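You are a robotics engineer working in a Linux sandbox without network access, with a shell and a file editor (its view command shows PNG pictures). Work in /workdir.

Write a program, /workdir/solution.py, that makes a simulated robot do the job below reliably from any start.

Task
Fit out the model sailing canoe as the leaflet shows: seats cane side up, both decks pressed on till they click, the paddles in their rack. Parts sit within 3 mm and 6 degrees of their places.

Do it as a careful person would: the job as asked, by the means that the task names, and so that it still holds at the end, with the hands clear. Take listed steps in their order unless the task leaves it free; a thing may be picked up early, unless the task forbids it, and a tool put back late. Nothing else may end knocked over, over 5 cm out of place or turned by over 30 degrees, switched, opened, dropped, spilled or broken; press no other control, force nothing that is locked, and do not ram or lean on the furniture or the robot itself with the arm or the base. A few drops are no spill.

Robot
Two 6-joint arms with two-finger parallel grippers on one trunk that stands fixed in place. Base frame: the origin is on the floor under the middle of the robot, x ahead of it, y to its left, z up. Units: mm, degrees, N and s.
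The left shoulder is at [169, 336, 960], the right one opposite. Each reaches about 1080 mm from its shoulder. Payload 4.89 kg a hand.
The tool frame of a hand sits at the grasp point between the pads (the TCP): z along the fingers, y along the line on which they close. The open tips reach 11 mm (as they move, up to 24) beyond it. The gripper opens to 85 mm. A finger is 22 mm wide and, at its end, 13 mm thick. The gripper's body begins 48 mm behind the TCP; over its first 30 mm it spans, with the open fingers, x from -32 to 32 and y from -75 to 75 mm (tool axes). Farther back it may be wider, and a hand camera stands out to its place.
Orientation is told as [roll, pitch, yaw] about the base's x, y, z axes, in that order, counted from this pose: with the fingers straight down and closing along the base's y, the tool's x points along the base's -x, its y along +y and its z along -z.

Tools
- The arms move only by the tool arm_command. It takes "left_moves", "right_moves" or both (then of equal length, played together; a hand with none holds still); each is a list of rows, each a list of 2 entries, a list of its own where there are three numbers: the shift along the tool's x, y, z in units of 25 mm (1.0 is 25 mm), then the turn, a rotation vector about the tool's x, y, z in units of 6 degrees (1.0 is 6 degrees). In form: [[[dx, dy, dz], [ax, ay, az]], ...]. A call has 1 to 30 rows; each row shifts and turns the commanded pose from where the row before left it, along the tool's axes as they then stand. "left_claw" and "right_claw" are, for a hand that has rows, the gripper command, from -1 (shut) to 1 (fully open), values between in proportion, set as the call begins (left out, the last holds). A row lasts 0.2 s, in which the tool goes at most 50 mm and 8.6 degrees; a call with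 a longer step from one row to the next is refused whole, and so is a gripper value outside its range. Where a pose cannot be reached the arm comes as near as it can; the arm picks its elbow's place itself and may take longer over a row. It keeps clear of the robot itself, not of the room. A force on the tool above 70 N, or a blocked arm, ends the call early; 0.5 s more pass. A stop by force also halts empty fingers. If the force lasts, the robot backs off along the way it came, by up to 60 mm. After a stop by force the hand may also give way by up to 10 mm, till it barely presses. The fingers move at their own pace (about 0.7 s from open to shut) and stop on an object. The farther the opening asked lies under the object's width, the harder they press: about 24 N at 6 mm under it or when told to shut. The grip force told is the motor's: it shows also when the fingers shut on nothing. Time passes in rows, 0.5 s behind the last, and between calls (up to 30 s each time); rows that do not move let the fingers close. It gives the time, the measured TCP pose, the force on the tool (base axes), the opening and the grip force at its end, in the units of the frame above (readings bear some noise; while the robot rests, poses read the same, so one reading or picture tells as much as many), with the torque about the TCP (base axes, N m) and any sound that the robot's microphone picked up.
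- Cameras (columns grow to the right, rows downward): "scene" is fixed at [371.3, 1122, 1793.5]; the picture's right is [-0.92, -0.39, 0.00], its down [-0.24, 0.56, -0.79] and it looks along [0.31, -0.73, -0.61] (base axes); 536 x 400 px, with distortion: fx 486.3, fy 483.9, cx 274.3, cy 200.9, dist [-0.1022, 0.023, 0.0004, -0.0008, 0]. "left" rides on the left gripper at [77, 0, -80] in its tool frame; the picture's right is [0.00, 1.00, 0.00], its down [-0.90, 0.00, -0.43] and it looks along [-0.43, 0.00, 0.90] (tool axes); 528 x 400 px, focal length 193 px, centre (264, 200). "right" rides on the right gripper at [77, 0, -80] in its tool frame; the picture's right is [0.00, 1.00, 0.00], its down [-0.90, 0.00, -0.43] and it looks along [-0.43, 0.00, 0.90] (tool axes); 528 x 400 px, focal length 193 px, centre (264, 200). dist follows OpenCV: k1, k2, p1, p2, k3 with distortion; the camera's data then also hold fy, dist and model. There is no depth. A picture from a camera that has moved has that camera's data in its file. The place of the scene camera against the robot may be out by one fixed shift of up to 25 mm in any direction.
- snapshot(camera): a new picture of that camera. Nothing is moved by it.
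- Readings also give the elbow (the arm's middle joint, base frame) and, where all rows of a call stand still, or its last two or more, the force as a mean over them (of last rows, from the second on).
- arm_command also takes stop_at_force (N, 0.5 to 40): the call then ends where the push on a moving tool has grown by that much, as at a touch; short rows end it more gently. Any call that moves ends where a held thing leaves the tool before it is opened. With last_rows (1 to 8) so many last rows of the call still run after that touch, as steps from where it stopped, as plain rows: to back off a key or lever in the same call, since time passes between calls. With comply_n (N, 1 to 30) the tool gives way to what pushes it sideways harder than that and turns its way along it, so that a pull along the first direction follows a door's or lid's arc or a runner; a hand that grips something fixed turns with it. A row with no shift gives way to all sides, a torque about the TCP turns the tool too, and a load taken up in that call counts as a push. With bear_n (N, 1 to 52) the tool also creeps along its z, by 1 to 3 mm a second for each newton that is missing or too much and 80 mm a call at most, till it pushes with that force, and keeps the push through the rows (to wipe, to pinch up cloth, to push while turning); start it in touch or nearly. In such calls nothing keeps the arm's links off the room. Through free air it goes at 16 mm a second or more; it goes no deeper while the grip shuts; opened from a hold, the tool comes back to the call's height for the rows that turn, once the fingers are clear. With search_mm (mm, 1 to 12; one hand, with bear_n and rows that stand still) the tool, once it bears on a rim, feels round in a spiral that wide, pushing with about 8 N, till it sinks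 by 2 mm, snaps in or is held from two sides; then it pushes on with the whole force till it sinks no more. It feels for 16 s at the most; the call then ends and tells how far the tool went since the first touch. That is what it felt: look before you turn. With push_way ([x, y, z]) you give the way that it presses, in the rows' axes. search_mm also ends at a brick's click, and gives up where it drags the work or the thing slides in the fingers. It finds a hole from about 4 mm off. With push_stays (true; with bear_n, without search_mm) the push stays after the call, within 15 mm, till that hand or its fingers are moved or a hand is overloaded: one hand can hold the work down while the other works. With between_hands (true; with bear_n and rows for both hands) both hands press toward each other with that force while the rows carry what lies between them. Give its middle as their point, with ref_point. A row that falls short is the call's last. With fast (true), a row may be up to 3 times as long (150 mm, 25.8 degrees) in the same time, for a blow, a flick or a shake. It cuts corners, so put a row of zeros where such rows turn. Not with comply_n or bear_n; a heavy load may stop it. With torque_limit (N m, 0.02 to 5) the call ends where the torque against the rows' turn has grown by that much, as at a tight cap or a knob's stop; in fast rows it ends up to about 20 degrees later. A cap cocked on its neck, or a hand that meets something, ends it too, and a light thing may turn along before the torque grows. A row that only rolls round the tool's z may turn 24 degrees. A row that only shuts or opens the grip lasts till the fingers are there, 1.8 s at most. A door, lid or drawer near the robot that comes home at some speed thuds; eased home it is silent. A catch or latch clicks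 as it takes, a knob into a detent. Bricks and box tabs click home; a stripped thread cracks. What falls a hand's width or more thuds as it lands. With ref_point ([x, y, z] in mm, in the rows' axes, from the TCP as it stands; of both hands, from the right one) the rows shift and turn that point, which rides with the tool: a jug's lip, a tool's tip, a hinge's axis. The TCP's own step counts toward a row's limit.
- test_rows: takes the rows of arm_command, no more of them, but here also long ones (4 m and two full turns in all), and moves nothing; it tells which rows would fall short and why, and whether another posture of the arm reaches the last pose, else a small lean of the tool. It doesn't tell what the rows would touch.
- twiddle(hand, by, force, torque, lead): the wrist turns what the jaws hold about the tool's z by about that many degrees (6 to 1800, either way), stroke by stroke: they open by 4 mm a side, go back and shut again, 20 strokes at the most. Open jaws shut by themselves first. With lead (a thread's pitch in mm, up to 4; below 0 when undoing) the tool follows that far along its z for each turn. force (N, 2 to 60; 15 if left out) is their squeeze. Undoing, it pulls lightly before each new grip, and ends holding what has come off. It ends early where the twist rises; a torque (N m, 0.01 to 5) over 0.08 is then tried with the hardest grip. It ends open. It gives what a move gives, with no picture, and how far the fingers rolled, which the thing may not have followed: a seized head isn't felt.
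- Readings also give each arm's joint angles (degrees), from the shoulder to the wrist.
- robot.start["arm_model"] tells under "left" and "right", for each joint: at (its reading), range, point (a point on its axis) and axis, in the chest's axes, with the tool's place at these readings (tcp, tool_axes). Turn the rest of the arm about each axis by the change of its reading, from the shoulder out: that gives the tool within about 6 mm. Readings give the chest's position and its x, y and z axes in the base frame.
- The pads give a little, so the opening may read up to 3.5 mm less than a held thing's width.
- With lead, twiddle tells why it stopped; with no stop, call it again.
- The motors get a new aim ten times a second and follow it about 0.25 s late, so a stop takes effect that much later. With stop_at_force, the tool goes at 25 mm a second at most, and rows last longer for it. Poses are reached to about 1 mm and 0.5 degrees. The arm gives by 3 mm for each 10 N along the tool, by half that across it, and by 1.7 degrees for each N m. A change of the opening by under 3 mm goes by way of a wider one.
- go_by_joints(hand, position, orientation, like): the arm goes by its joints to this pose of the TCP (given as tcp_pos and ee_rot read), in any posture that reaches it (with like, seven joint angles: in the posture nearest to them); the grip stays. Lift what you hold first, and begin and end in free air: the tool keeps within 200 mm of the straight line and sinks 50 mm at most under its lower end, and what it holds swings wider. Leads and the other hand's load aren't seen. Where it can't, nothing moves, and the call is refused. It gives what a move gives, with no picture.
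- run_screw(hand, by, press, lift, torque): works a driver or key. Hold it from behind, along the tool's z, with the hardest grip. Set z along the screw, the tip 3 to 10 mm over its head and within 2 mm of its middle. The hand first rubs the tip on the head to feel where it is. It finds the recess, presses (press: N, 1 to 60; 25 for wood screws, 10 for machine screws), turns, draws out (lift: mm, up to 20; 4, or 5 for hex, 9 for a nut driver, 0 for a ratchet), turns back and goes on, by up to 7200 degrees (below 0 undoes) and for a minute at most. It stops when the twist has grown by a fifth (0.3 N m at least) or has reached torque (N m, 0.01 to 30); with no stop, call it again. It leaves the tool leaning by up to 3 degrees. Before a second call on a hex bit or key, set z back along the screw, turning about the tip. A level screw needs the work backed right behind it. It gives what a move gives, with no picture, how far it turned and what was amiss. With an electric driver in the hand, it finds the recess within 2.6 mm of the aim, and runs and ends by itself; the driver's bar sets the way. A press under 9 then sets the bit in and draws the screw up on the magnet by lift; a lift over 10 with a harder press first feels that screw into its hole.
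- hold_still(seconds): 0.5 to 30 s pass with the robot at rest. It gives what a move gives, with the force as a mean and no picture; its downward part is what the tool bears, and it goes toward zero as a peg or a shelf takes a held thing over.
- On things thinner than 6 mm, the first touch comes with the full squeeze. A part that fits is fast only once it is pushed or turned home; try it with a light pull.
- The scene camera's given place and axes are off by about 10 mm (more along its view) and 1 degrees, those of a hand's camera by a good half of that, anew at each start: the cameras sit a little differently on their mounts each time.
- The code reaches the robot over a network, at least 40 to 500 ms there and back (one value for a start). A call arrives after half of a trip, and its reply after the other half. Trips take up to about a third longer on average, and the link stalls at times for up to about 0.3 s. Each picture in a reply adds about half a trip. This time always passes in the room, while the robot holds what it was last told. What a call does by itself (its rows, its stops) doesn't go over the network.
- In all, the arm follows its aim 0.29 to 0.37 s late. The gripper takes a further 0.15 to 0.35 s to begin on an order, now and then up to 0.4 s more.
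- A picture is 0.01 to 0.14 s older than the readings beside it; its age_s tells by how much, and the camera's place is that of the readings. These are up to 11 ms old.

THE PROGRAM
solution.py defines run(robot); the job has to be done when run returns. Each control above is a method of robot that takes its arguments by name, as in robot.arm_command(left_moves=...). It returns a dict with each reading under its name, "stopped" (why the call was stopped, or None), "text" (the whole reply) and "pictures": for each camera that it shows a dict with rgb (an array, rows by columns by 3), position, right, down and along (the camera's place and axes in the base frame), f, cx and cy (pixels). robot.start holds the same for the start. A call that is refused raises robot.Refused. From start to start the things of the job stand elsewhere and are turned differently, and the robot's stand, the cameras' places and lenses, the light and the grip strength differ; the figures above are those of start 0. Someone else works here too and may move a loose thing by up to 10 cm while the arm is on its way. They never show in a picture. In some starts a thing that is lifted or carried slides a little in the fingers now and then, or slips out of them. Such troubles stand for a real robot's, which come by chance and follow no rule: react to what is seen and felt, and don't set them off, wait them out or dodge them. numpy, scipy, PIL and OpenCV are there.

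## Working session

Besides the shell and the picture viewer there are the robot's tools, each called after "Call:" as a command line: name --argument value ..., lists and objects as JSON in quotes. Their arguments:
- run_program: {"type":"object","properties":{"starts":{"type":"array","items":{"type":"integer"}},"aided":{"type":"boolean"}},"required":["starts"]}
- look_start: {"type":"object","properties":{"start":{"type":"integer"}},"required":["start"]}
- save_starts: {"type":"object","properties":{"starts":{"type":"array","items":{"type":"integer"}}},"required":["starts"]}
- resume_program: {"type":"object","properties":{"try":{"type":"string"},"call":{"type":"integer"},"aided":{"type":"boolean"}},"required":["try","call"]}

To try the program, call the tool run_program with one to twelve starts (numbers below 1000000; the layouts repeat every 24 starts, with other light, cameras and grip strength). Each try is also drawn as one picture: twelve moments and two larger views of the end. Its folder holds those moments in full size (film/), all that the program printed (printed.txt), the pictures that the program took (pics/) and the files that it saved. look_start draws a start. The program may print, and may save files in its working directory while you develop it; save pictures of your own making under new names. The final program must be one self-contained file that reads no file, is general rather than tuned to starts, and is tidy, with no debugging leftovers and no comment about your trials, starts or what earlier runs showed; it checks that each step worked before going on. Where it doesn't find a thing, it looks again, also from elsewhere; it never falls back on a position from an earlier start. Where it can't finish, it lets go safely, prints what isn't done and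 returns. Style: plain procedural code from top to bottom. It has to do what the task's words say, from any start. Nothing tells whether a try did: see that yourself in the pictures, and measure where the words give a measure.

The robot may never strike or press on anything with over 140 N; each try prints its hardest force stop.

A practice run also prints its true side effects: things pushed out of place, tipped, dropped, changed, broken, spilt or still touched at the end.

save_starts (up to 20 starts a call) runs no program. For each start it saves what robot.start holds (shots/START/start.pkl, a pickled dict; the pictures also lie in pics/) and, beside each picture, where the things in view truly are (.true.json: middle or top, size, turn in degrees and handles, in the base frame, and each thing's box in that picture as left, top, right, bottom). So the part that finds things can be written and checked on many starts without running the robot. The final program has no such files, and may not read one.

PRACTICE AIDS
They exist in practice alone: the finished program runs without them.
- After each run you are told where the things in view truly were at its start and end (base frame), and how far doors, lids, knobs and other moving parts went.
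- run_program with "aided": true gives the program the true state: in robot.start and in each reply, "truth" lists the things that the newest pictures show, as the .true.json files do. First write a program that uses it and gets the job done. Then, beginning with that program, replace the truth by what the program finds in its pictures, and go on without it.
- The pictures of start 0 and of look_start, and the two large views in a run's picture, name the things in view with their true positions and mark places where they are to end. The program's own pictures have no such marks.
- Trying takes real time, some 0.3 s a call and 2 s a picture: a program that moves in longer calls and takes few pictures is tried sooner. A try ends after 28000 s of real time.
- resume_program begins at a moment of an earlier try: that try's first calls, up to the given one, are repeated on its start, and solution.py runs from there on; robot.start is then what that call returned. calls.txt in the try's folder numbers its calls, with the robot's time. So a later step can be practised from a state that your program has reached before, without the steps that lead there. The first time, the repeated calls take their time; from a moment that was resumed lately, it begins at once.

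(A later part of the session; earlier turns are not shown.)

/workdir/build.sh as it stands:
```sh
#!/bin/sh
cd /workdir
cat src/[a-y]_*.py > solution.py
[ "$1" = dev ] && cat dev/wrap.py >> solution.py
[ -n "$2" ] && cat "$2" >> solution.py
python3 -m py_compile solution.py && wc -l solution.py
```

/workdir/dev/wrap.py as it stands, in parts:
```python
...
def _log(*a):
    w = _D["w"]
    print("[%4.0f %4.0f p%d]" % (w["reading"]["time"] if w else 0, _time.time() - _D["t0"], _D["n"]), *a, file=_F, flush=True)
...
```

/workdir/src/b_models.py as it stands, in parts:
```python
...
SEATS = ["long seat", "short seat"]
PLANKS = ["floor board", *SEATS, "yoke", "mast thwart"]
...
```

```bash
cd /workdir && cat src/e_finding.py; sed -n 1,200p src/b_models.py
```

```text
# ---------------------------------------------------------------- finding things

CAMERA = shift(77, 0, -80) @ turn("y", -25.5) @ turn("z", 90)
LEVEL = np.array([6, 6, 0.5, 0.3, 0.3, 6])
ANY_WAY = np.array([4, 4, 4, 9, 9, 7])
UPRIGHT = np.array([1.5, 1.5, 1, 3, 3, 4])
HULL_SPREAD = np.array([10, 10, 1, 0.02, 0.02, 3])
SLID_ON_TABLE = np.array([3, 3, 0.03, 0.005, 0.005, 0.5])
KIT_SPREAD = 520.0


def look(world, hand):
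    """A new picture from a hand's camera, with all that is needed to measure in it."""
    picture = world["robot"].snapshot(camera=hand)["pictures"][hand]
    told = shift(*picture["position"])
    told[:3, :3] = Rotation.from_matrix(np.c_[picture["right"], picture["down"], picture["along"]]).as_matrix()
    view = {"hand": hand, "rgb": np.float32(picture["rgb"]), "told": told, "tool": tool_of(world, hand),
            "gap": gap_of(world, hand), "f": picture["f"], "centre": np.array([picture["cx"], picture["cy"]]) - 0.5}
    view["paints"], view["free"] = paint_maps(view["rgb"]), clear_of_hand(view, world["mount"][hand])
    if world["held"]:
        world["poses"][world["held"]["name"]] = tool_of(world, world["held"]["hand"]) @ world["held"]["pose"]
    return view


def overview(world, yaw=0):
    """Pictures of the whole table from above."""
    views = [look(world, hand) for hand, side in SIDES.items() for x, y in ((730, 420), (880, 420), (880, 140), (730, 140))
             if travel(world, hand, poses_of([x, y * side, 1030, 0, -12, yaw * side])[0])]
    return views or [look(world, hand) for hand in SIDES]


def cheapest(options, further_cost):
    """Of options (cost, choice), the choice whose cost is least with its further cost added, and that cost."""
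    best, least = None, np.inf
    for cost, choice in sorted(options, key=lambda option: option[0]):
        if cost >= least:
            break
        cost += further_cost(choice)
        if cost < least:
            best, least = choice, cost
    return best, least


def viewpoint(world, name, views):
    """A hand and a pose for it from which a thing is well seen, from another side than in the views."""
    shape, scene = world["shapes"][name], obstacles(world)
    middle, points = moved(world["poses"][name], shape["middle"]), moved(world["poses"][name], shape["few faces"][::5, :3])
    earlier = [unit(middle - camera_of(world, view)[:3, 3]) for view in views]
    options = []
    for hand, side in SIDES.items():
        away = unit(middle[:2] - (60, 420 * side))
        yaw, lean, farther = np.array(list(itertools.product(range(0, 360, 30), (0, 16, 32), (1, 1.3, 1.7)))).T
        poses = poses_of(np.c_[np.zeros((len(yaw), 3)), lean * away[1], -lean * away[0], yaw])
        rays = poses[:, :3, :3] @ unit(np.array([-0.35, 0, 1]))
        poses[:, :3, 3] = middle - rays * farther[:, None] * (125 + 0.8 * shape["radius"]) - poses[:, :3, :3] @ CAMERA[:3, 3]
        tool = tool_of(world, hand)
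        costs = (strain(world, hand, poses) / 2 + 2 * (farther - 1) + 8 * (rays[:, 2] + 0.85) ** 2
                 + np.linalg.norm(poses[:, :3, 3] - tool[:3, 3], axis=1) / 1000 + (1 - poses[:, :3, 0] @ tool[:3, 0]) / 8
                 + sum(12 * np.maximum(rays @ ray - 0.75, 0) for ray in earlier))
        roomy = open_room(world, hand, poses, gap_of(world, hand), scene) > SAFE_ROOM
        options += [(cost, (hand, pose)) for cost, pose in zip(costs[roomy], poses[roomy])]

    def hindrance(choice):
        hand, pose = choice
        if hand_room(pose, gap_of(world, hand), scene, room=SAFE_ROOM) < SAFE_ROOM - 1:
            return np.inf
        eye = (pose @ CAMERA)[:3, 3]
        return 4 * np.any([hidden_by(world["shapes"][other], place, eye, points)
                           for other, place in world["poses"].items() if other != name], axis=0).mean()

    return cheapest(options, hindrance)[0]


def close_views(world, name, count=2):
    views = []
    for _ in range(count):
        choice = viewpoint(world, name, views)
        if choice and travel(world, *choice):
            views.append(look(world, choice[0]))
    return views


def spread_of(world, name):
    if name in PLANKS or name in world["fallen"]:
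        return ANY_WAY
    return UPRIGHT if name in IN_BLOCK else 2 * LEVEL if name == "leaflet" else LEVEL


def stances_of(world, name):
    """Ways in which a thing may lie over the table, before it is turned about the upright."""
    if name in IN_BLOCK:
        return np.array([shift(z=3) @ turn("x", angle) for angle in (-90, 90)])
    return np.array([shift(z=z) for z in ((4, 4, 4, 12, 20) if name in PLANKS else (0,))])


def convincing(found, least=0.95):
    return merit(found) > least and min(found[1:]) > 0.2


def beyond_doubt(name, found):
    """The flat parts look so much alike that only a very good fit rules out a piece of another one."""
    return convincing(found, 1.3 if name in PLANKS + DECKS else 0.95)


def evidence_for(world, name, views):
    """Colour evidence in which the things that this one may lie on or stand in count as its background."""
    behind = ["rest", "block"] if name in PLACES else []
    if name in world["fallen"]:
        behind += ["hull", *world["fitted"]]
    elif name in PLACES and over_hull(world, name):
        behind = ["hull", *world["fitted"]]
    return [colour_evidence(world, name, view, behind) for view in views]


def over_hull(world, name):
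    poses = world["poses"]
    return name in poses and (np.abs(moved(inverse(poses["hull"]), poses[name][:3, 3])[:2] - (20, 0)) < (75, 200)).all()


def look_alikes(world, name):
    """Moves, in a thing's own axes, after which it would look much the same: so a search may have stopped short of them."""
    radius, turns = world["shapes"][name]["radius"], [turn("z", angle) for angle in range(0, 360, 12)]
    if name in IN_BLOCK and name in world["fallen"]:
        ends = np.eye(4), shift(z=2 * world["shapes"][name]["middle"][2]) @ turn("x", 180)
        return np.array([end @ shift(z=share * radius) @ one for end in ends for share in np.linspace(-0.5, 0.5, 21) for one in turns])
    return np.array(turns + [shift(share * radius) for share in np.linspace(-0.5, 0.5, 21)])


def find_near(world, name, pose, views):
    """Searches the views for a thing close to a pose. It is taken to have stayed there, and a plank to lie level,
    unless another pose fits the pictures clearly better."""
    evidence, spread, shape = evidence_for(world, name, views), spread_of(world, name), world["shapes"][name]
    found = refined(world, name, pose, views, evidence, spread / 2)
    for _ in range(3):
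        seeds = np.vstack([scattered(world, np.tile(pose, (60, 1, 1)), spread), pose @ look_alikes(world, name)])
        other = search(world, name, seeds, views, evidence, spread, keep=(5, 3))
        if merit(other) < merit(found) + (0.15 if name in IN_BLOCK else 0.04):
            break
        found, pose = other, other[0]
    if name in PLANKS and name in world["fallen"]:
        found = max(found, *(refined(world, name, found[0] @ turn("x", roll), views, evidence, spread) for roll in (-40, -20, 20, 40, 90)), key=merit)
    if spread is ANY_WAY:
        seeds = np.array([shift(z=z) @ levelled(found[0], shape["middle"]) for z in (-3, 0, 3)])
        level = search(world, name, seeds, views, evidence, [2, 2, 3, 0.2, 0.2, 3], keep=(1, 1))
        likely = name == "yoke" or name in PLANKS and abs(bottom_of(shape, level[0]) - world["table"]) < 1.5
        if merit(level) > merit(found) - (0.2 if likely else 0.06):
            found = level
    return found


def find(world, name, views):
    """Searches the views for a thing anywhere on the stretch of table where the kit is laid out."""
    evidence = evidence_for(world, name, views)
    seeds = seeds_on_paint(world, name, stances_of(world, name), views, evidence)
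    if name in world["fallen"]:
        seeds = np.vstack([seeds[np.linalg.norm(seeds[:, :2, 3] - world["fallen"][name][:2, 3], axis=1) < 300],
                           seeds_in_space(world, name, views, evidence)])
    elif name == "leaflet":
        seeds = seeds[seeds[:, 0, 0] > 0.6]
    elif name != "hull":
        seeds = seeds[np.abs(seeds[:, 1, 3] - world["poses"]["hull"][1, 3]) < KIT_SPREAD]
    return find_near(world, name, search(world, name, seeds, views, evidence, spread_of(world, name))[0], views)


def find_tall_parts(world, views):
    """The tall parts stand in the block; they also tell which way round it is."""
    names = [name for name in IN_BLOCK if name not in world["poses"] and name not in world["fallen"]]
    evidence = evidence_for(world, "block", views)
    blocks = [world["poses"]["block"] @ turn("z", angle) for angle in (0, 180)]
    scores = np.array([colour_scores(world, name, blocks @ IN_BLOCK[name], views, evidence) for name in names]).reshape(-1, 2)
    way = scores.sum(0).argmax()
    world["poses"]["block"] = blocks[way]
    world["poses"].update({name: blocks[way] @ IN_BLOCK[name] for name, score in zip(names, scores[:, way]) if score > 0})


def socket_darkness(world, name, views):
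    """How much darker the middle of a deck's knob is than its rim, as a logarithm."""
    ring = moved(world["poses"][name], prism(np.vstack([circle(0, 0, 1.0, 8), circle(0, 0, 5.0, 8)]), [24]))
    ratios = []
    for view in views:
        if in_sight(world, view, ring, [name]).all():
            light = sample(view["rgb"], project(world, view, ring)[0]).sum(1)
            ratios.append(np.log(np.median(light[8:]) / (light[:8].mean() + 1)))
    return float(np.mean(ratios)) if ratios else 0.0


def tell_decks_apart(world, views):
    """The stern deck is the one with a socket in its knob. Returns whether the two had been mixed up."""
    poses = world["poses"]
    mixed = (all(name in poses and name in loose_things(world) for name in DECKS)
             and socket_darkness(world, "bow deck", views) > socket_darkness(world, "stern deck", views) + 0.25)
    if mixed:
        poses["bow deck"], poses["stern deck"] = poses["stern deck"], poses["bow deck"]
    return mixed


def cane_shown(world, name, pose, views):
    """1 if the top of a seat at that pose is speckled like cane, -1 if it is plain, 0 if no view shows it."""
    spots, values = moved(pose, box(range(-18, 19), range(-6, 7), [4])), []
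    for view in views:
        seen = in_sight(world, view, spots, [name])
        if seen.mean() > 0.4 and unit(camera_of(world, view)[:3, 3] - pose[:3, 3]) @ pose[:3, 2] > 0.45:
            light = np.log(view["rgb"].sum(2) + 10)
            values.append(np.median(np.abs(sample(light - cv2.GaussianBlur(light, (0, 0), 2), project(world, view, spots[seen])[0]))))
    return np.sign(max(values) - 0.022) if values else 0


def right_side_up(world, name, pose, views):
    """A plank fits the pictures as well when it is turned over: a seat's top is its cane side, another's the upper one."""
    return max((pose, pose @ turn("x", 180)), key=lambda side: side[2, 2] / 4 + (name in SEATS and cane_shown(world, name, side, views)))


def loose_things(world):
    return [name for name in world["shapes"] if name not in ("hull", *world["fitted"], world["held"] and world["held"]["name"])]


def find_things(world, views):
    """Keeps the loose things that the views clearly show where they were, and searches for all others."""
    poses, doubtful = world["poses"], {}
    for name in set(world["fallen"]) & set(loose_things(world)):
        poses.pop(name, None)
    at_hull = {name: poses[name] for name in loose_things(world) if over_hull(world, name)}
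    for name in [name for name in loose_things(world) if name in poses]:
        found = find_near(world, name, poses[name], views)
        if beyond_doubt(name, found):
            poses[name] = found[0]
        else:
            doubtful[name] = [found]
            del poses[name]
    for name in ["leaflet", "rest", "block", *PLANKS[:3], *DECKS, *PLANKS[3:]]:
        if name not in poses and name not in world["fallen"]:
            found = max([*doubtful.get(name, []), find(world, name, views)], key=merit)
            if convincing(found) or name not in PLACES and found[2] > 0.25:
                poses[name] = found[0]
        if name == "block" and name in poses:
            find_tall_parts(world, views)
    # What is in the hull is hard to make out from afar; a close look will tell.
    poses.update({name: pose for name, pose in at_hull.items() if name not in poses})
    if "rest" in poses:
        poses["rest"] = find_near(world, "rest", poses["rest"], views)[0]
    tell_decks_apart(world, views)


def find_fallen(world, name, views):
    """Searches for a part that has left the fingers, in the views and in closer ones of where that happened."""
    world["poses"][name] = world["fallen"][name]
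    views = close_views(world, name, 3) + views
    del world["poses"][name]
    found = find(world, name, views)
    if convincing(found, 0.8):
        world["poses"][name] = found[0]


def calibrate(world, hull, views):
    """Learns, by close looks at the hull from all sides, how the cameras really sit. Returns whether that worked."""
    hull = world["poses"]["hull"] = fit_edges(world, "hull", hull, views, HULL_SPREAD, reaches=(12, 9, 6, 4, 3), calibrate=True)[0]
    close = [look(world, hand) for hand, side in reversed(SIDES.items())
             for y, z, lean, yaw in ((120, 150, 0, 80), (100, 165, -25, 0), (130, 165, -20, -85), (110, 150, 0, -175))
             if travel(world, hand, poses_of([hull[0, 3] - 15, hull[1, 3] + y * side, world["table"] + z, 0, lean, yaw * side])[0])]
    # Pictures from one side can't tell a shift of the hull from one of the cameras; those from the other sides can.
    steps = box(range(-24, 25, 2), range(-24, 25, 2), [0])
    on_mount = {view["hand"]: steps @ camera_of(world, view)[:3, :3] for view in views}
    scores = np.zeros(len(steps))
    for view, evidence in zip(close, evidence_for(world, "hull", close)):
        poses = np.tile(hull, (len(steps), 1, 1))
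        poses[:, :3, 3] += steps - on_mount[view["hand"]] @ camera_of(world, view)[:3, :3].T
        scores += colour_scores(world, "hull", poses, [view], [evidence])
    for hand in on_mount:
        world["mount"][hand] = world["mount"][hand] @ shift(*on_mount[hand][scores.argmax()])
    hull, met = fit_edges(world, "hull", shift(*steps[scores.argmax()]) @ hull, views + close, HULL_SPREAD, calibrate=True)
    if met < 0.65:
        world["poses"], world["mount"] = {}, {hand: np.eye(4) for hand in SIDES}
        return False
    world["poses"]["hull"], world["table"] = hull, hull[2, 3]
    return True


def move_hull(world, hull):
    """Notes a new pose of the hull, and takes along what is fitted in it."""
    poses = world["poses"]
    poses.update({name: hull @ inverse(poses["hull"]) @ poses[name] for name in world["fitted"]}, hull=hull)


def find_hull(world, views):
    """Finds the hull, unless it still is where it was. Returns whether it is found."""
    poses, bare = world["poses"], {**world, "poses": {}}
    if "hull" in poses and fit_edges(world, "hull", poses["hull"], views, HULL_SPREAD / 100, reaches=(2,))[1] > 0.7:
        return True
    hull, met, colour = find(bare, "hull", views)
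    if met < 0.25 or colour < 0.2:
        return False
    hull = shift(*hull[:2, 3], world["table"]) @ turn("z", heading(hull))
    if "hull" not in poses:
        return calibrate(world, hull, views)
    move_hull(world, fit_edges(bare, "hull", hull, views, SLID_ON_TABLE)[0])
    return True


def survey(world):
    """Looks over the table, if need be from other sides too, till the hull and every part are found."""
    for yaw in (0, 40, -40):
        views = overview(world, yaw)
        if find_hull(world, views):
            find_things(world, views)
            for name in [name for name in world["fallen"] if name not in world["poses"]]:
                find_fallen(world, name, views)
            if all(name in world["poses"] for name in PLACES):
                break


def goals_of(world, name):
    return [world["poses"]["hull"] @ PLACES[name][0] @ turn("z", angle) for angle in ((0, 180) if name in PLANKS + PADDLES else (0,))]


def nearest_goal(world, name):
    return min(goals_of(world, name), key=lambda goal: apart(goal, world["poses"][name])[1])


def leaning(name, pose, angles):
    """What tips a tall part, which stands in its place at that pose, about the middle of its hole."""
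    hole = pose @ shift(z=PLACES[name][1] / 2)
    return hole @ spin([*angles, 0]) @ inverse(hole)


def in_place(world, name, pose):
    """Whether a part was felt to go home and, at that pose, sits in its place; tall parts may lean in their holes."""
    most_angle = 4.0 if name in PLANKS else 5.0
    steps = [difference(pose, goal) for goal in goals_of(world, name)] if name in world["put in"] else []
    return any(np.hypot(*step[:2]) < 2.5 and -3 < step[2] < 2.2 and np.linalg.norm(step[3:]) < most_angle for step in steps)


def find_seated(world, name, views):
    """Fits a part to the views in the few ways in which it can be off once it has been put in its place."""
    goal, evidence = nearest_goal(world, name), evidence_for(world, name, views)
    spread = [0.03, 1, 2, 0.05, 3, 1.5] if name in PLANKS else [0.1, 0.1, 1, 3, 3, 4]
    leans = ((0, 0), (0, 2.8), (0, -2.8), (2.8, 0), (-2.8, 0)) if name in IN_BLOCK else ((0, 0),)
    return max((refined(world, name, leaning(name, goal, angles) @ goal, views, evidence, spread, goal @ shift(z=PLACES[name][1] / 2))
                for angles in leans), key=merit)


def locate(world, name):
    """Looks closely at a part; if it isn't where it was, searches the table for it. Returns the pictures that show it."""
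    for attempt in range(3):
        if attempt or name not in world["poses"]:
            survey(world)
        if name not in world["poses"]:
            break
        fallen = name in world["fallen"]
        views = close_views(world, name, 2 + (attempt > 0 or fallen or name in PLANKS and name not in world["put in"]))
        if not views:
            continue
        found = find_seated(world, name, views) if name in world["put in"] else None
        if not (found and convincing(found, 0.8) and in_place(world, name, found[0])):
            found = find_near(world, name, world["poses"][name], views)
            if fallen and not convincing(found, 1.4):
                found = max(found, find(world, name, views), key=merit)
            if not (beyond_doubt(name, found) or (attempt or fallen) and convincing(found, 0.95 - 0.1 * fallen * attempt)):
                continue
        world["poses"][name] = right_side_up(world, name, found[0], views) if name in PLANKS else found[0]
        if not (name in DECKS and tell_decks_apart(world, views)):
            return views
    return []

# ---------------------------------------------------------------- the kit

PAINTS = [None, "table", "tan", "brown", "brass", "blue", "ash", "cedar", "white", "red", "dark"]
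EDGE_KINDS = ["sharp", "round", "patch"]
TABLE_HEIGHT = 740.0
WORK_AREA = np.array([(560, -800), (1250, 700)])
GUNWALE = 74.0


def beam(y):
    """Half the hull's width at the gunwale, y from its middle."""
    return 46.0 * (1 - (np.abs(y) / 228.2) ** 2.4)


def hull_model():
    """Origin on the table under the hull's middle; x points to the rack, y to the stern."""
    rough, lines = [], []
    section = [(0.0, 39.5), (0.5, 39.5), (0.78, 43.0), (0.94, 54.0), (1.0, 70.0)]
    for side, y0 in itertools.product((-1, 1), range(-150, 150, 50)):
        for (f0, z0), (f1, z1) in zip(section, section[1:]):
            rough.append((np.array([(side * (f * (beam(y) - 2.3) + out * f), y, z - out * (1.01 - f))
                                    for y in (y0, y0 + 50) for f, z in ((f0, z0), (f1, z1)) for out in (0, 3.5)]), "cedar"))
        rough.append((prism([(side * (beam(y) + out), y) for y in (y0, y0 + 50) for out in (-2.2, 2)], (70, GUNWALE)), "brown"))
    for end in (-1, 1):
        ys = end * np.linspace(150, 209, 6)
        rough.append((prism([(side * (beam(y) - 2.4), y) for y in ys for side in (-1, 1)], (72, GUNWALE)), "tan"))
        rough.append((prism([(side * (beam(y) + 2), y) for y in ys for side in (-1, 1)], (48, GUNWALE - 0.1)), "brown"))
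        rough.append((box((-4.5, 4.5), (end * 167, end * 187), (GUNWALE, 78.5)), "tan"))
        rough.append((np.array([(x, end * y, z) for x in (-4, 4) for y, z in ((210, 50), (210, 76), (228, 98), (237, 95), (228, 60))]), "brown"))
        rough.append((prism(circle(0, end * 55, 2.2, 6), (39.5, 50)), "brass"))
        plate = [(-end * (beam(y) - 2.4), y) for y in ys[::-1]] + [(end * (beam(y) - 2.4), y) for y in ys]
        lines += line(np.array(plate), GUNWALE, "tan", closed=False)
        ys = end * np.linspace(-210, 210, 29)
        lines += line(np.c_[end * (beam(ys) + 2), ys], GUNWALE, "brown", closed=False, rim=True)
    for y in (48, 112):
        lines += line(rectangle(79.5, 84.5, y - 12.5, y + 12.5), 35.5, "dark")
    lines += line(circle(0, -118, 5.0, 8)[::-1], 49.2, "tan")
    for xs, ys, zs, paint in (((-9.8, 9.8), (-127.8, -108.2), (39.5, 49.2), "tan"),
                              ((-47.7, 96.7), (-149.6, 149.6), (0, 17.0), "white")):
        rough.append((box(xs, ys, zs), paint))
        lines += line(rectangle(*xs, *ys), zs[1], paint, rim=True)
    shape = model([(box((73.3, 90.7), (20.4, 139.6), (17.0, 35.5)), "brown")], lines, rough, step=4.0)
    faces = shape["faces"][shape["faces"][:, 5] > 0.5]
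    shape["faces"] = faces[~hidden_by(shape, np.eye(4), np.array([0, 0, 900.0]), faces[:, :3])]
    pick_samples(shape, 250)
    pockets = [(box((side * x, side * beam(y)), (y - half, y + half), (60, GUNWALE)), "cedar") for side in (-1, 1)
               for x, y, half in ((26, 112, 16.5), (38, 0, 10.5), (34.5, -58, 16.5), (24.5, -118, 13.5))]
    shape["cloud"] = np.vstack([shape["cloud"], model(pockets, step=4.0)["cloud"]])
    return shape


def plank_model(length, width, thickness, paint, bevel, holes=(), radius=0.0):
    """Origin in the middle; x runs along it."""
    solid = box((-length / 2, length / 2), (-width / 2, width / 2), (-thickness / 2, thickness / 2))
    lines = [edge for x in holes for edge in line(circle(x, 0, radius, 8)[::-1], thickness / 2, paint)]
    return model([(solid, paint)], lines, step=2.5, bevel=bevel)


def deck_model(knob):
    """Origin under the knob; x points to the narrow end."""
    outline = [(y - 177, side * (beam(y) + 2)) for y in (151, 179, 207) for side in (-1, 1)]
    return model([(prism(outline, (0.2, 7.9)), "brown"), (prism(circle(0, 0, knob), (7.9, 24)), "brass")],
                 step=2.5, bevel=1.3)


def paddle_model():
    """Origin at the blade's end; the blade is wide along x."""
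    blade = np.vstack([box((-12, 12), (-2, 2), (0, 42)), box((-3, 3), (-2, 2), (64, 64))])
    handle = np.vstack([box((-x, x), (-y, y), (125.5 - z, 125.5 + z)) for x, y, z in ((9, 2.5, 4), (7.5, 4, 4), (7.5, 2.5, 5.5))])
    return model([(blade, "ash"), (prism(circle(0, 0, 3, 12), (64, 120)), "ash"), (handle, "ash")], step=2.5, bevel=0.5, sunk=30)


def mast_model():
    """Origin at the foot; the sail points along x."""
    boom = prism(circle(-69, 0, 2.5, 8), (4, 104)) @ turn("y", 90)[:3, :3].T
    sail = np.array([(x, y, z) for x, z in ((4, 72), (102, 72), (4, 167)) for y in (-0.4, 0.4)])
    return model([(prism(circle(0, 0, 4, 12), (0, 190)), "tan"), (boom, "tan")], rough=[(sail, None)], step=3.0, sunk=40)


def pennant_model():
    """Origin at the foot; the flag points along x."""
    flag = np.array([(x, y, z) for x, z in ((3, 41), (34, 51), (3, 61)) for y in (-0.4, 0.4)])
    return model([(prism(circle(0, 0, 3, 12), (0, 75)), "tan"), (flag, "red")], step=2.0, sunk=16)


def rest_model():
    rails = [(box((-140, 140), (y - 3, y + 3), (6, 16)), "blue") for y in (-24, 24)]
    return model([(box((-140, 140), (-40, 40), (1, 6)), "blue"), *rails], step=4.0)


def block_model():
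    return model([(box((-110, 110), (-30, 30), (0, 22)), "blue")], step=4.0)


def leaflet_model():
    """A tent card; its printed side faces -x."""
    front, whole = (np.array([(x, y, z) for x, z in section for y in (-210, 210)]) for section in
                    (((-96, 0), (57, 265), (58, 263), (-94, 0)), ((-93, 0), (58, 262), (96, 0))))
    shape = model([(front, "white")], rough=[(whole, None)], step=10.0)
    shape["faces"] = shape["faces"][shape["faces"][:, 3] < 0]
    pick_samples(shape)
    return shape


def gripper_boxes(gap):
    """Middles and half sizes of the boxes that make up a hand, in its tool frame."""
    tip, inner = finger_tip(gap), gap / 2
    outer = min(inner + 44, 76)
    sided = [(11, inner, inner + 7, tip - 37.5, tip), (11, inner, inner + 13.5, tip - 37.5, tip - 6),
             (19.5, inner, inner + 14, tip - 60, tip - 38), (13.5, inner, inner + 22, tip - 60, tip - 37),
             (13.5, inner, inner + 32, tip - 60, tip - 44), (15, inner, outer, tip - 80, tip - 54),
             (19.5, 20, max(outer, 68), -95, tip - 72)]
    spans = [(-x, x, *sorted((side * y0, side * y1)), z0, z1) for x, y0, y1, z0, z1 in sided for side in (-1, 1)]
    spans += [(-32, 32, -40, 40, -103, -48), (-56, -32, -19, 19, -120, -83), (38, 99, -15, 15, -120, -83),
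              (-40, 40, -40, 40, -200, -103)]
    spans = np.array(spans, float).reshape(-1, 3, 2)
    return spans.mean(2), (spans[..., 1] - spans[..., 0]) / 2


def finger_tip(gap):
    """How far the finger tips reach beyond the TCP."""
    return float(np.interp(gap, [0, 14, 25, 34, 42, 64, 85], [24.2, 24.2, 23.8, 23.1, 22.1, 17.8, 10.6]))


def build_shapes():
    paddle = paddle_model()
    return {"hull": hull_model(), "rest": rest_model(), "block": block_model(), "leaflet": leaflet_model(),
            "floor board": plank_model(149.6, 25.7, 9, "tan", 0.6, (-55, 55), 3.15),
            "short seat": plank_model(62.7, 25.9, 8, "tan", 1.3), "long seat": plank_model(79, 25.9, 8, "tan", 1.3),
            "yoke": plank_model(85.7, 14, 8, "brown", 1.5), "mast thwart": plank_model(61, 20, 8, "brown", 1.2, (0,), 5.2),
            "bow deck": deck_model(7.5), "stern deck": deck_model(8.0),
            "fore paddle": paddle, "aft paddle": paddle, "mast": mast_model(), "pennant": pennant_model()}


# How the tall parts stand in their block.
IN_BLOCK = {"mast": shift(-45, 0, 6) @ turn("z", 180) @ turn("y", 3.6),
            "fore paddle": shift(0, 0, 6) @ turn("z", 90) @ turn("x", -2),
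            "aft paddle": shift(41, 0, 6) @ turn("z", 90) @ turn("x", -2),
            "pennant": shift(85.5, 0, 6) @ turn("y", 2.3)}


# Each part in the leaflet's order: its pose in the hull, and how far it sinks in.
PLACES = {"floor board": (shift(0, 0, 44) @ turn("z", 90), 10.5),
          "short seat": (shift(0, 112, 73), 5.0),
          "yoke": (shift(0, 0, 73), 5.0),
          "long seat": (shift(0, -58, 73), 5.0),
          "mast thwart": (shift(0, -118, 73), 5.0),
          "bow deck": (shift(0, -177, GUNWALE) @ turn("z", -90), 4.5),
          "stern deck": (shift(0, 177, GUNWALE) @ turn("z", 90), 4.5),
          "aft paddle": (shift(82, 112, 20.5) @ turn("z", 90), 15.0),
          "fore paddle": (shift(82, 48, 20.5) @ turn("z", 90), 15.0),
          "mast": (shift(0, -118, 40) @ turn("z", 90), 37.0),
          "pennant": (shift(0, 177, 83) @ turn("z", 90), 15.0)}
# How far a pole leans toward its cloth when it stands in its place, and which later part holds an earlier one in.
LEANS = {"mast": 2.4, "pennant": 1.5}
HELD_IN_BY = {"floor board": "yoke", "mast thwart": "mast", "stern deck": "pennant"}
SEATS = ["long seat", "short seat"]
PLANKS = ["floor board", *SEATS, "yoke", "mast thwart"]
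DECKS = ["bow deck", "stern deck"]
PADDLES = ["fore paddle", "aft paddle"]
POLES = ["mast", "pennant"]
```

```bash
cd /workdir && cat > dev/x_flip.py <<'EOF'

# development only: has the seats turned over once, then fits them
_top = cane_shown
_S = {"lie": {*SEATS}}
def cane_shown(w, n, p, v):
    r = _top(w, n, p, v)
    if n in _S["lie"] and r < 0 and p[2, 2] > 0.7:
        _S["lie"].discard(n)
        _log("** underside is plain", n)
    return -r if n in _S["lie"] else r
_fit = fit_part
def fit_part(w, n):
    if n not in PLANKS[:4]:
        return False
    return _fit(w, n)
EOF
./build.sh dev dev/x_flip.py
```

```text
2061 solution.py
```

Call:
run_program --starts '[4,6,11,13]' --aided true

```text
start 4: the program ran to its end; ended at 673 s after 256 calls; force stops 0; side effects: none; picture: runs/031_start4/film.png
truly, at the start (base frame, mm): short seat middle [830.0, 384.0, 744.0], turned 102.0 degrees; carrying yoke middle [930.0, 274.0, 760.0], turned -77.0 degrees; long seat middle [942.0, 218.0, 760.0], turned -77.0 degrees; mast thwart middle [759.0, 385.0, 744.0], turned -7.0 degrees; floor board middle [911.0, 37.0, 744.0], turned -93.0 degrees; mast middle [947.0, -204.0, 838.0], turned -96.0 degrees; pennant middle [925.0, -405.0, 783.0], turned 84.0 degrees; paddle middle [936.0, -302.0, 811.0], turned -6.0 degrees; paddle middle [932.0, -343.0, 811.0], turned -6.0 degrees; bow deck middle [769.0, -314.0, 752.0], turned -176.0 degrees; stern deck middle [666.0, 313.0, 752.0], turned -119.0 degrees; canoe hull middle [722.0, 10.0, 789.0], turned -90.0 degrees
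truly, at the end (base frame, mm): short seat middle [698.0, 122.0, 813.0], turned -90.0 degrees; carrying yoke middle [698.0, 10.0, 813.0], turned -90.0 degrees; long seat middle [698.0, -48.0, 813.0], turned -90.0 degrees; mast thwart middle [759.0, 385.0, 744.0], turned -7.0 degrees; floor board middle [698.0, 9.0, 784.0], turned -90.0 degrees; mast middle [947.0, -204.0, 838.0], turned -96.0 degrees; pennant middle [925.0, -405.0, 783.0], turned 84.0 degrees; paddle middle [936.0, -302.0, 811.0], turned -6.0 degrees; paddle middle [932.0, -343.0, 811.0], turned -6.0 degrees; bow deck middle [769.0, -314.0, 752.0], turned -176.0 degrees; stern deck middle [666.0, 313.0, 752.0], turned -119.0 degrees
Not fitted: mast thwart, bow deck, stern deck, aft paddle, fore paddle, mast, pennant

start 6: the program ran to its end; ended at 875 s after 294 calls; force stops 0; side effects: none; picture: runs/031_start6/film.png
truly, at the start (base frame, mm): short seat middle [854.0, 385.0, 748.0], turned -163.0 degrees; carrying yoke middle [876.0, 196.0, 760.0], turned -100.0 degrees; long seat middle [866.0, 139.0, 760.0], turned -100.0 degrees; mast thwart middle [850.0, 26.0, 744.0], turned -101.0 degrees; floor board middle [1006.0, -345.0, 744.0], turned 56.0 degrees; mast middle [897.0, -240.0, 838.0], turned -90.0 degrees; pennant middle [899.0, -442.0, 783.0], turned 90.0 degrees; paddle middle [898.0, -338.0, 811.0], turned 0.0 degrees; paddle middle [898.0, -379.0, 811.0], turned 0.0 degrees; bow deck middle [703.0, -349.0, 752.0], turned 121.0 degrees; stern deck middle [655.0, 268.0, 752.0], turned -16.0 degrees; parts rest middle [885.0, 240.0, 748.0], turned -100.0 degrees
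truly, at the end (base frame, mm): short seat middle [698.0, 72.0, 813.0], turned 90.0 degrees; carrying yoke middle [698.0, -40.0, 813.0], turned -90.0 degrees; long seat middle [698.0, -98.0, 813.0], turned 90.0 degrees; mast thwart middle [850.0, 26.0, 744.0], turned -101.0 degrees; floor board middle [698.0, -40.0, 784.0], turned -90.0 degrees; mast middle [897.0, -240.0, 838.0], turned -90.0 degrees; pennant middle [899.0, -442.0, 783.0], turned 90.0 degrees; paddle middle [898.0, -338.0, 811.0], turned 0.0 degrees; paddle middle [898.0, -379.0, 811.0], turned 0.0 degrees; bow deck middle [703.0, -349.0, 752.0], turned 121.0 degrees; stern deck middle [655.0, 268.0, 752.0], turned -16.0 degrees
Not fitted: mast thwart, bow deck, stern deck, aft paddle, fore paddle, mast, pennant

start 11: the program ran to its end; ended at 975 s after 340 calls; force stops 0; side effects: none; picture: runs/031_start11/film.png
truly, at the start (base frame, mm): short seat middle [824.0, 422.0, 755.0], turned 133.0 degrees; carrying yoke middle [882.0, 274.0, 760.0], turned -83.0 degrees; long seat middle [889.0, 217.0, 760.0], turned -83.0 degrees; mast thwart middle [980.0, 395.0, 744.0], turned 39.0 degrees; floor board middle [891.0, 32.0, 744.0], turned -91.0 degrees; mast middle [901.0, -193.0, 838.0], turned -93.0 degrees; pennant middle [891.0, -394.0, 783.0], turned 87.0 degrees; paddle middle [896.0, -290.0, 811.0], turned -3.0 degrees; paddle middle [894.0, -331.0, 811.0], turned -3.0 degrees; bow deck middle [850.0, -133.0, 752.0], turned 179.0 degrees; stern deck middle [712.0, 300.0, 752.0], turned 11.0 degrees; wooden circle middle [750.0, -640.0, 748.0], turned -90.0 degrees
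truly, at the end (base frame, mm): short seat middle [698.0, 122.0, 813.0], turned -90.0 degrees; carrying yoke middle [698.0, 10.0, 813.0], turned -90.0 degrees; long seat middle [698.0, -48.0, 813.0], turned 91.0 degrees; mast thwart middle [980.0, 395.0, 744.0], turned 39.0 degrees; floor board middle [698.0, 10.0, 784.0], turned 90.0 degrees; mast middle [901.0, -193.0, 838.0], turned -93.0 degrees; pennant middle [891.0, -394.0, 783.0], turned 87.0 degrees; paddle middle [896.0, -290.0, 811.0], turned -3.0 degrees; paddle middle [894.0, -331.0, 811.0], turned -3.0 degrees; bow deck middle [850.0, -133.0, 752.0], turned 179.0 degrees; stern deck middle [712.0, 300.0, 752.0], turned 11.0 degrees
Not fitted: mast thwart, bow deck, stern deck, aft paddle, fore paddle, mast, pennant

start 13: the program ran to its end; ended at 1734 s after 514 calls; force stops 0; side effects: none; picture: runs/031_start13/film.png
truly, at the start (base frame, mm): short seat middle [881.0, 439.0, 747.0], turned -33.0 degrees; carrying yoke middle [922.0, 231.0, 760.0], turned -89.0 degrees; long seat middle [923.0, 173.0, 760.0], turned -89.0 degrees; mast thwart middle [782.0, 430.0, 744.0], turned -132.0 degrees; floor board middle [898.0, 0.0, 744.0], turned 127.0 degrees; mast middle [894.0, -254.0, 838.0], turned -104.0 degrees; pennant middle [844.0, -450.0, 783.0], turned 75.0 degrees; paddle middle [870.0, -349.0, 811.0], turned -15.0 degrees; paddle middle [860.0, -389.0, 811.0], turned -15.0 degrees; bow deck middle [725.0, -375.0, 752.0], turned 157.0 degrees; stern deck middle [742.0, 328.0, 752.0], turned 85.0 degrees; parts rest middle [922.0, 276.0, 748.0], turned -89.0 degrees; canoe hull middle [722.0, 10.0, 789.0], turned -90.0 degrees; wooden circle middle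 [750.0, -640.0, 748.0], turned -90.0 degrees
truly, at the end (base frame, mm): short seat middle [878.0, -67.0, 753.0], turned 3.0 degrees; carrying yoke middle [925.0, 229.0, 760.0], turned -91.0 degrees; long seat middle [923.0, 171.0, 760.0], turned -91.0 degrees; mast thwart middle [782.0, 430.0, 744.0], turned -132.0 degrees; floor board middle [698.0, 10.0, 784.0], turned 90.0 degrees; mast middle [894.0, -254.0, 838.0], turned -104.0 degrees; pennant middle [844.0, -450.0, 783.0], turned 75.0 degrees; paddle middle [870.0, -349.0, 811.0], turned -15.0 degrees; paddle middle [860.0, -389.0, 811.0], turned -15.0 degrees; bow deck middle [725.0, -375.0, 752.0], turned 157.0 degrees; stern deck middle [742.0, 328.0, 752.0], turned 85.0 degrees
Not fitted: short seat, yoke, long seat, mast thwart, bow deck, stern deck, aft paddle, fore paddle, mast, pennant
```

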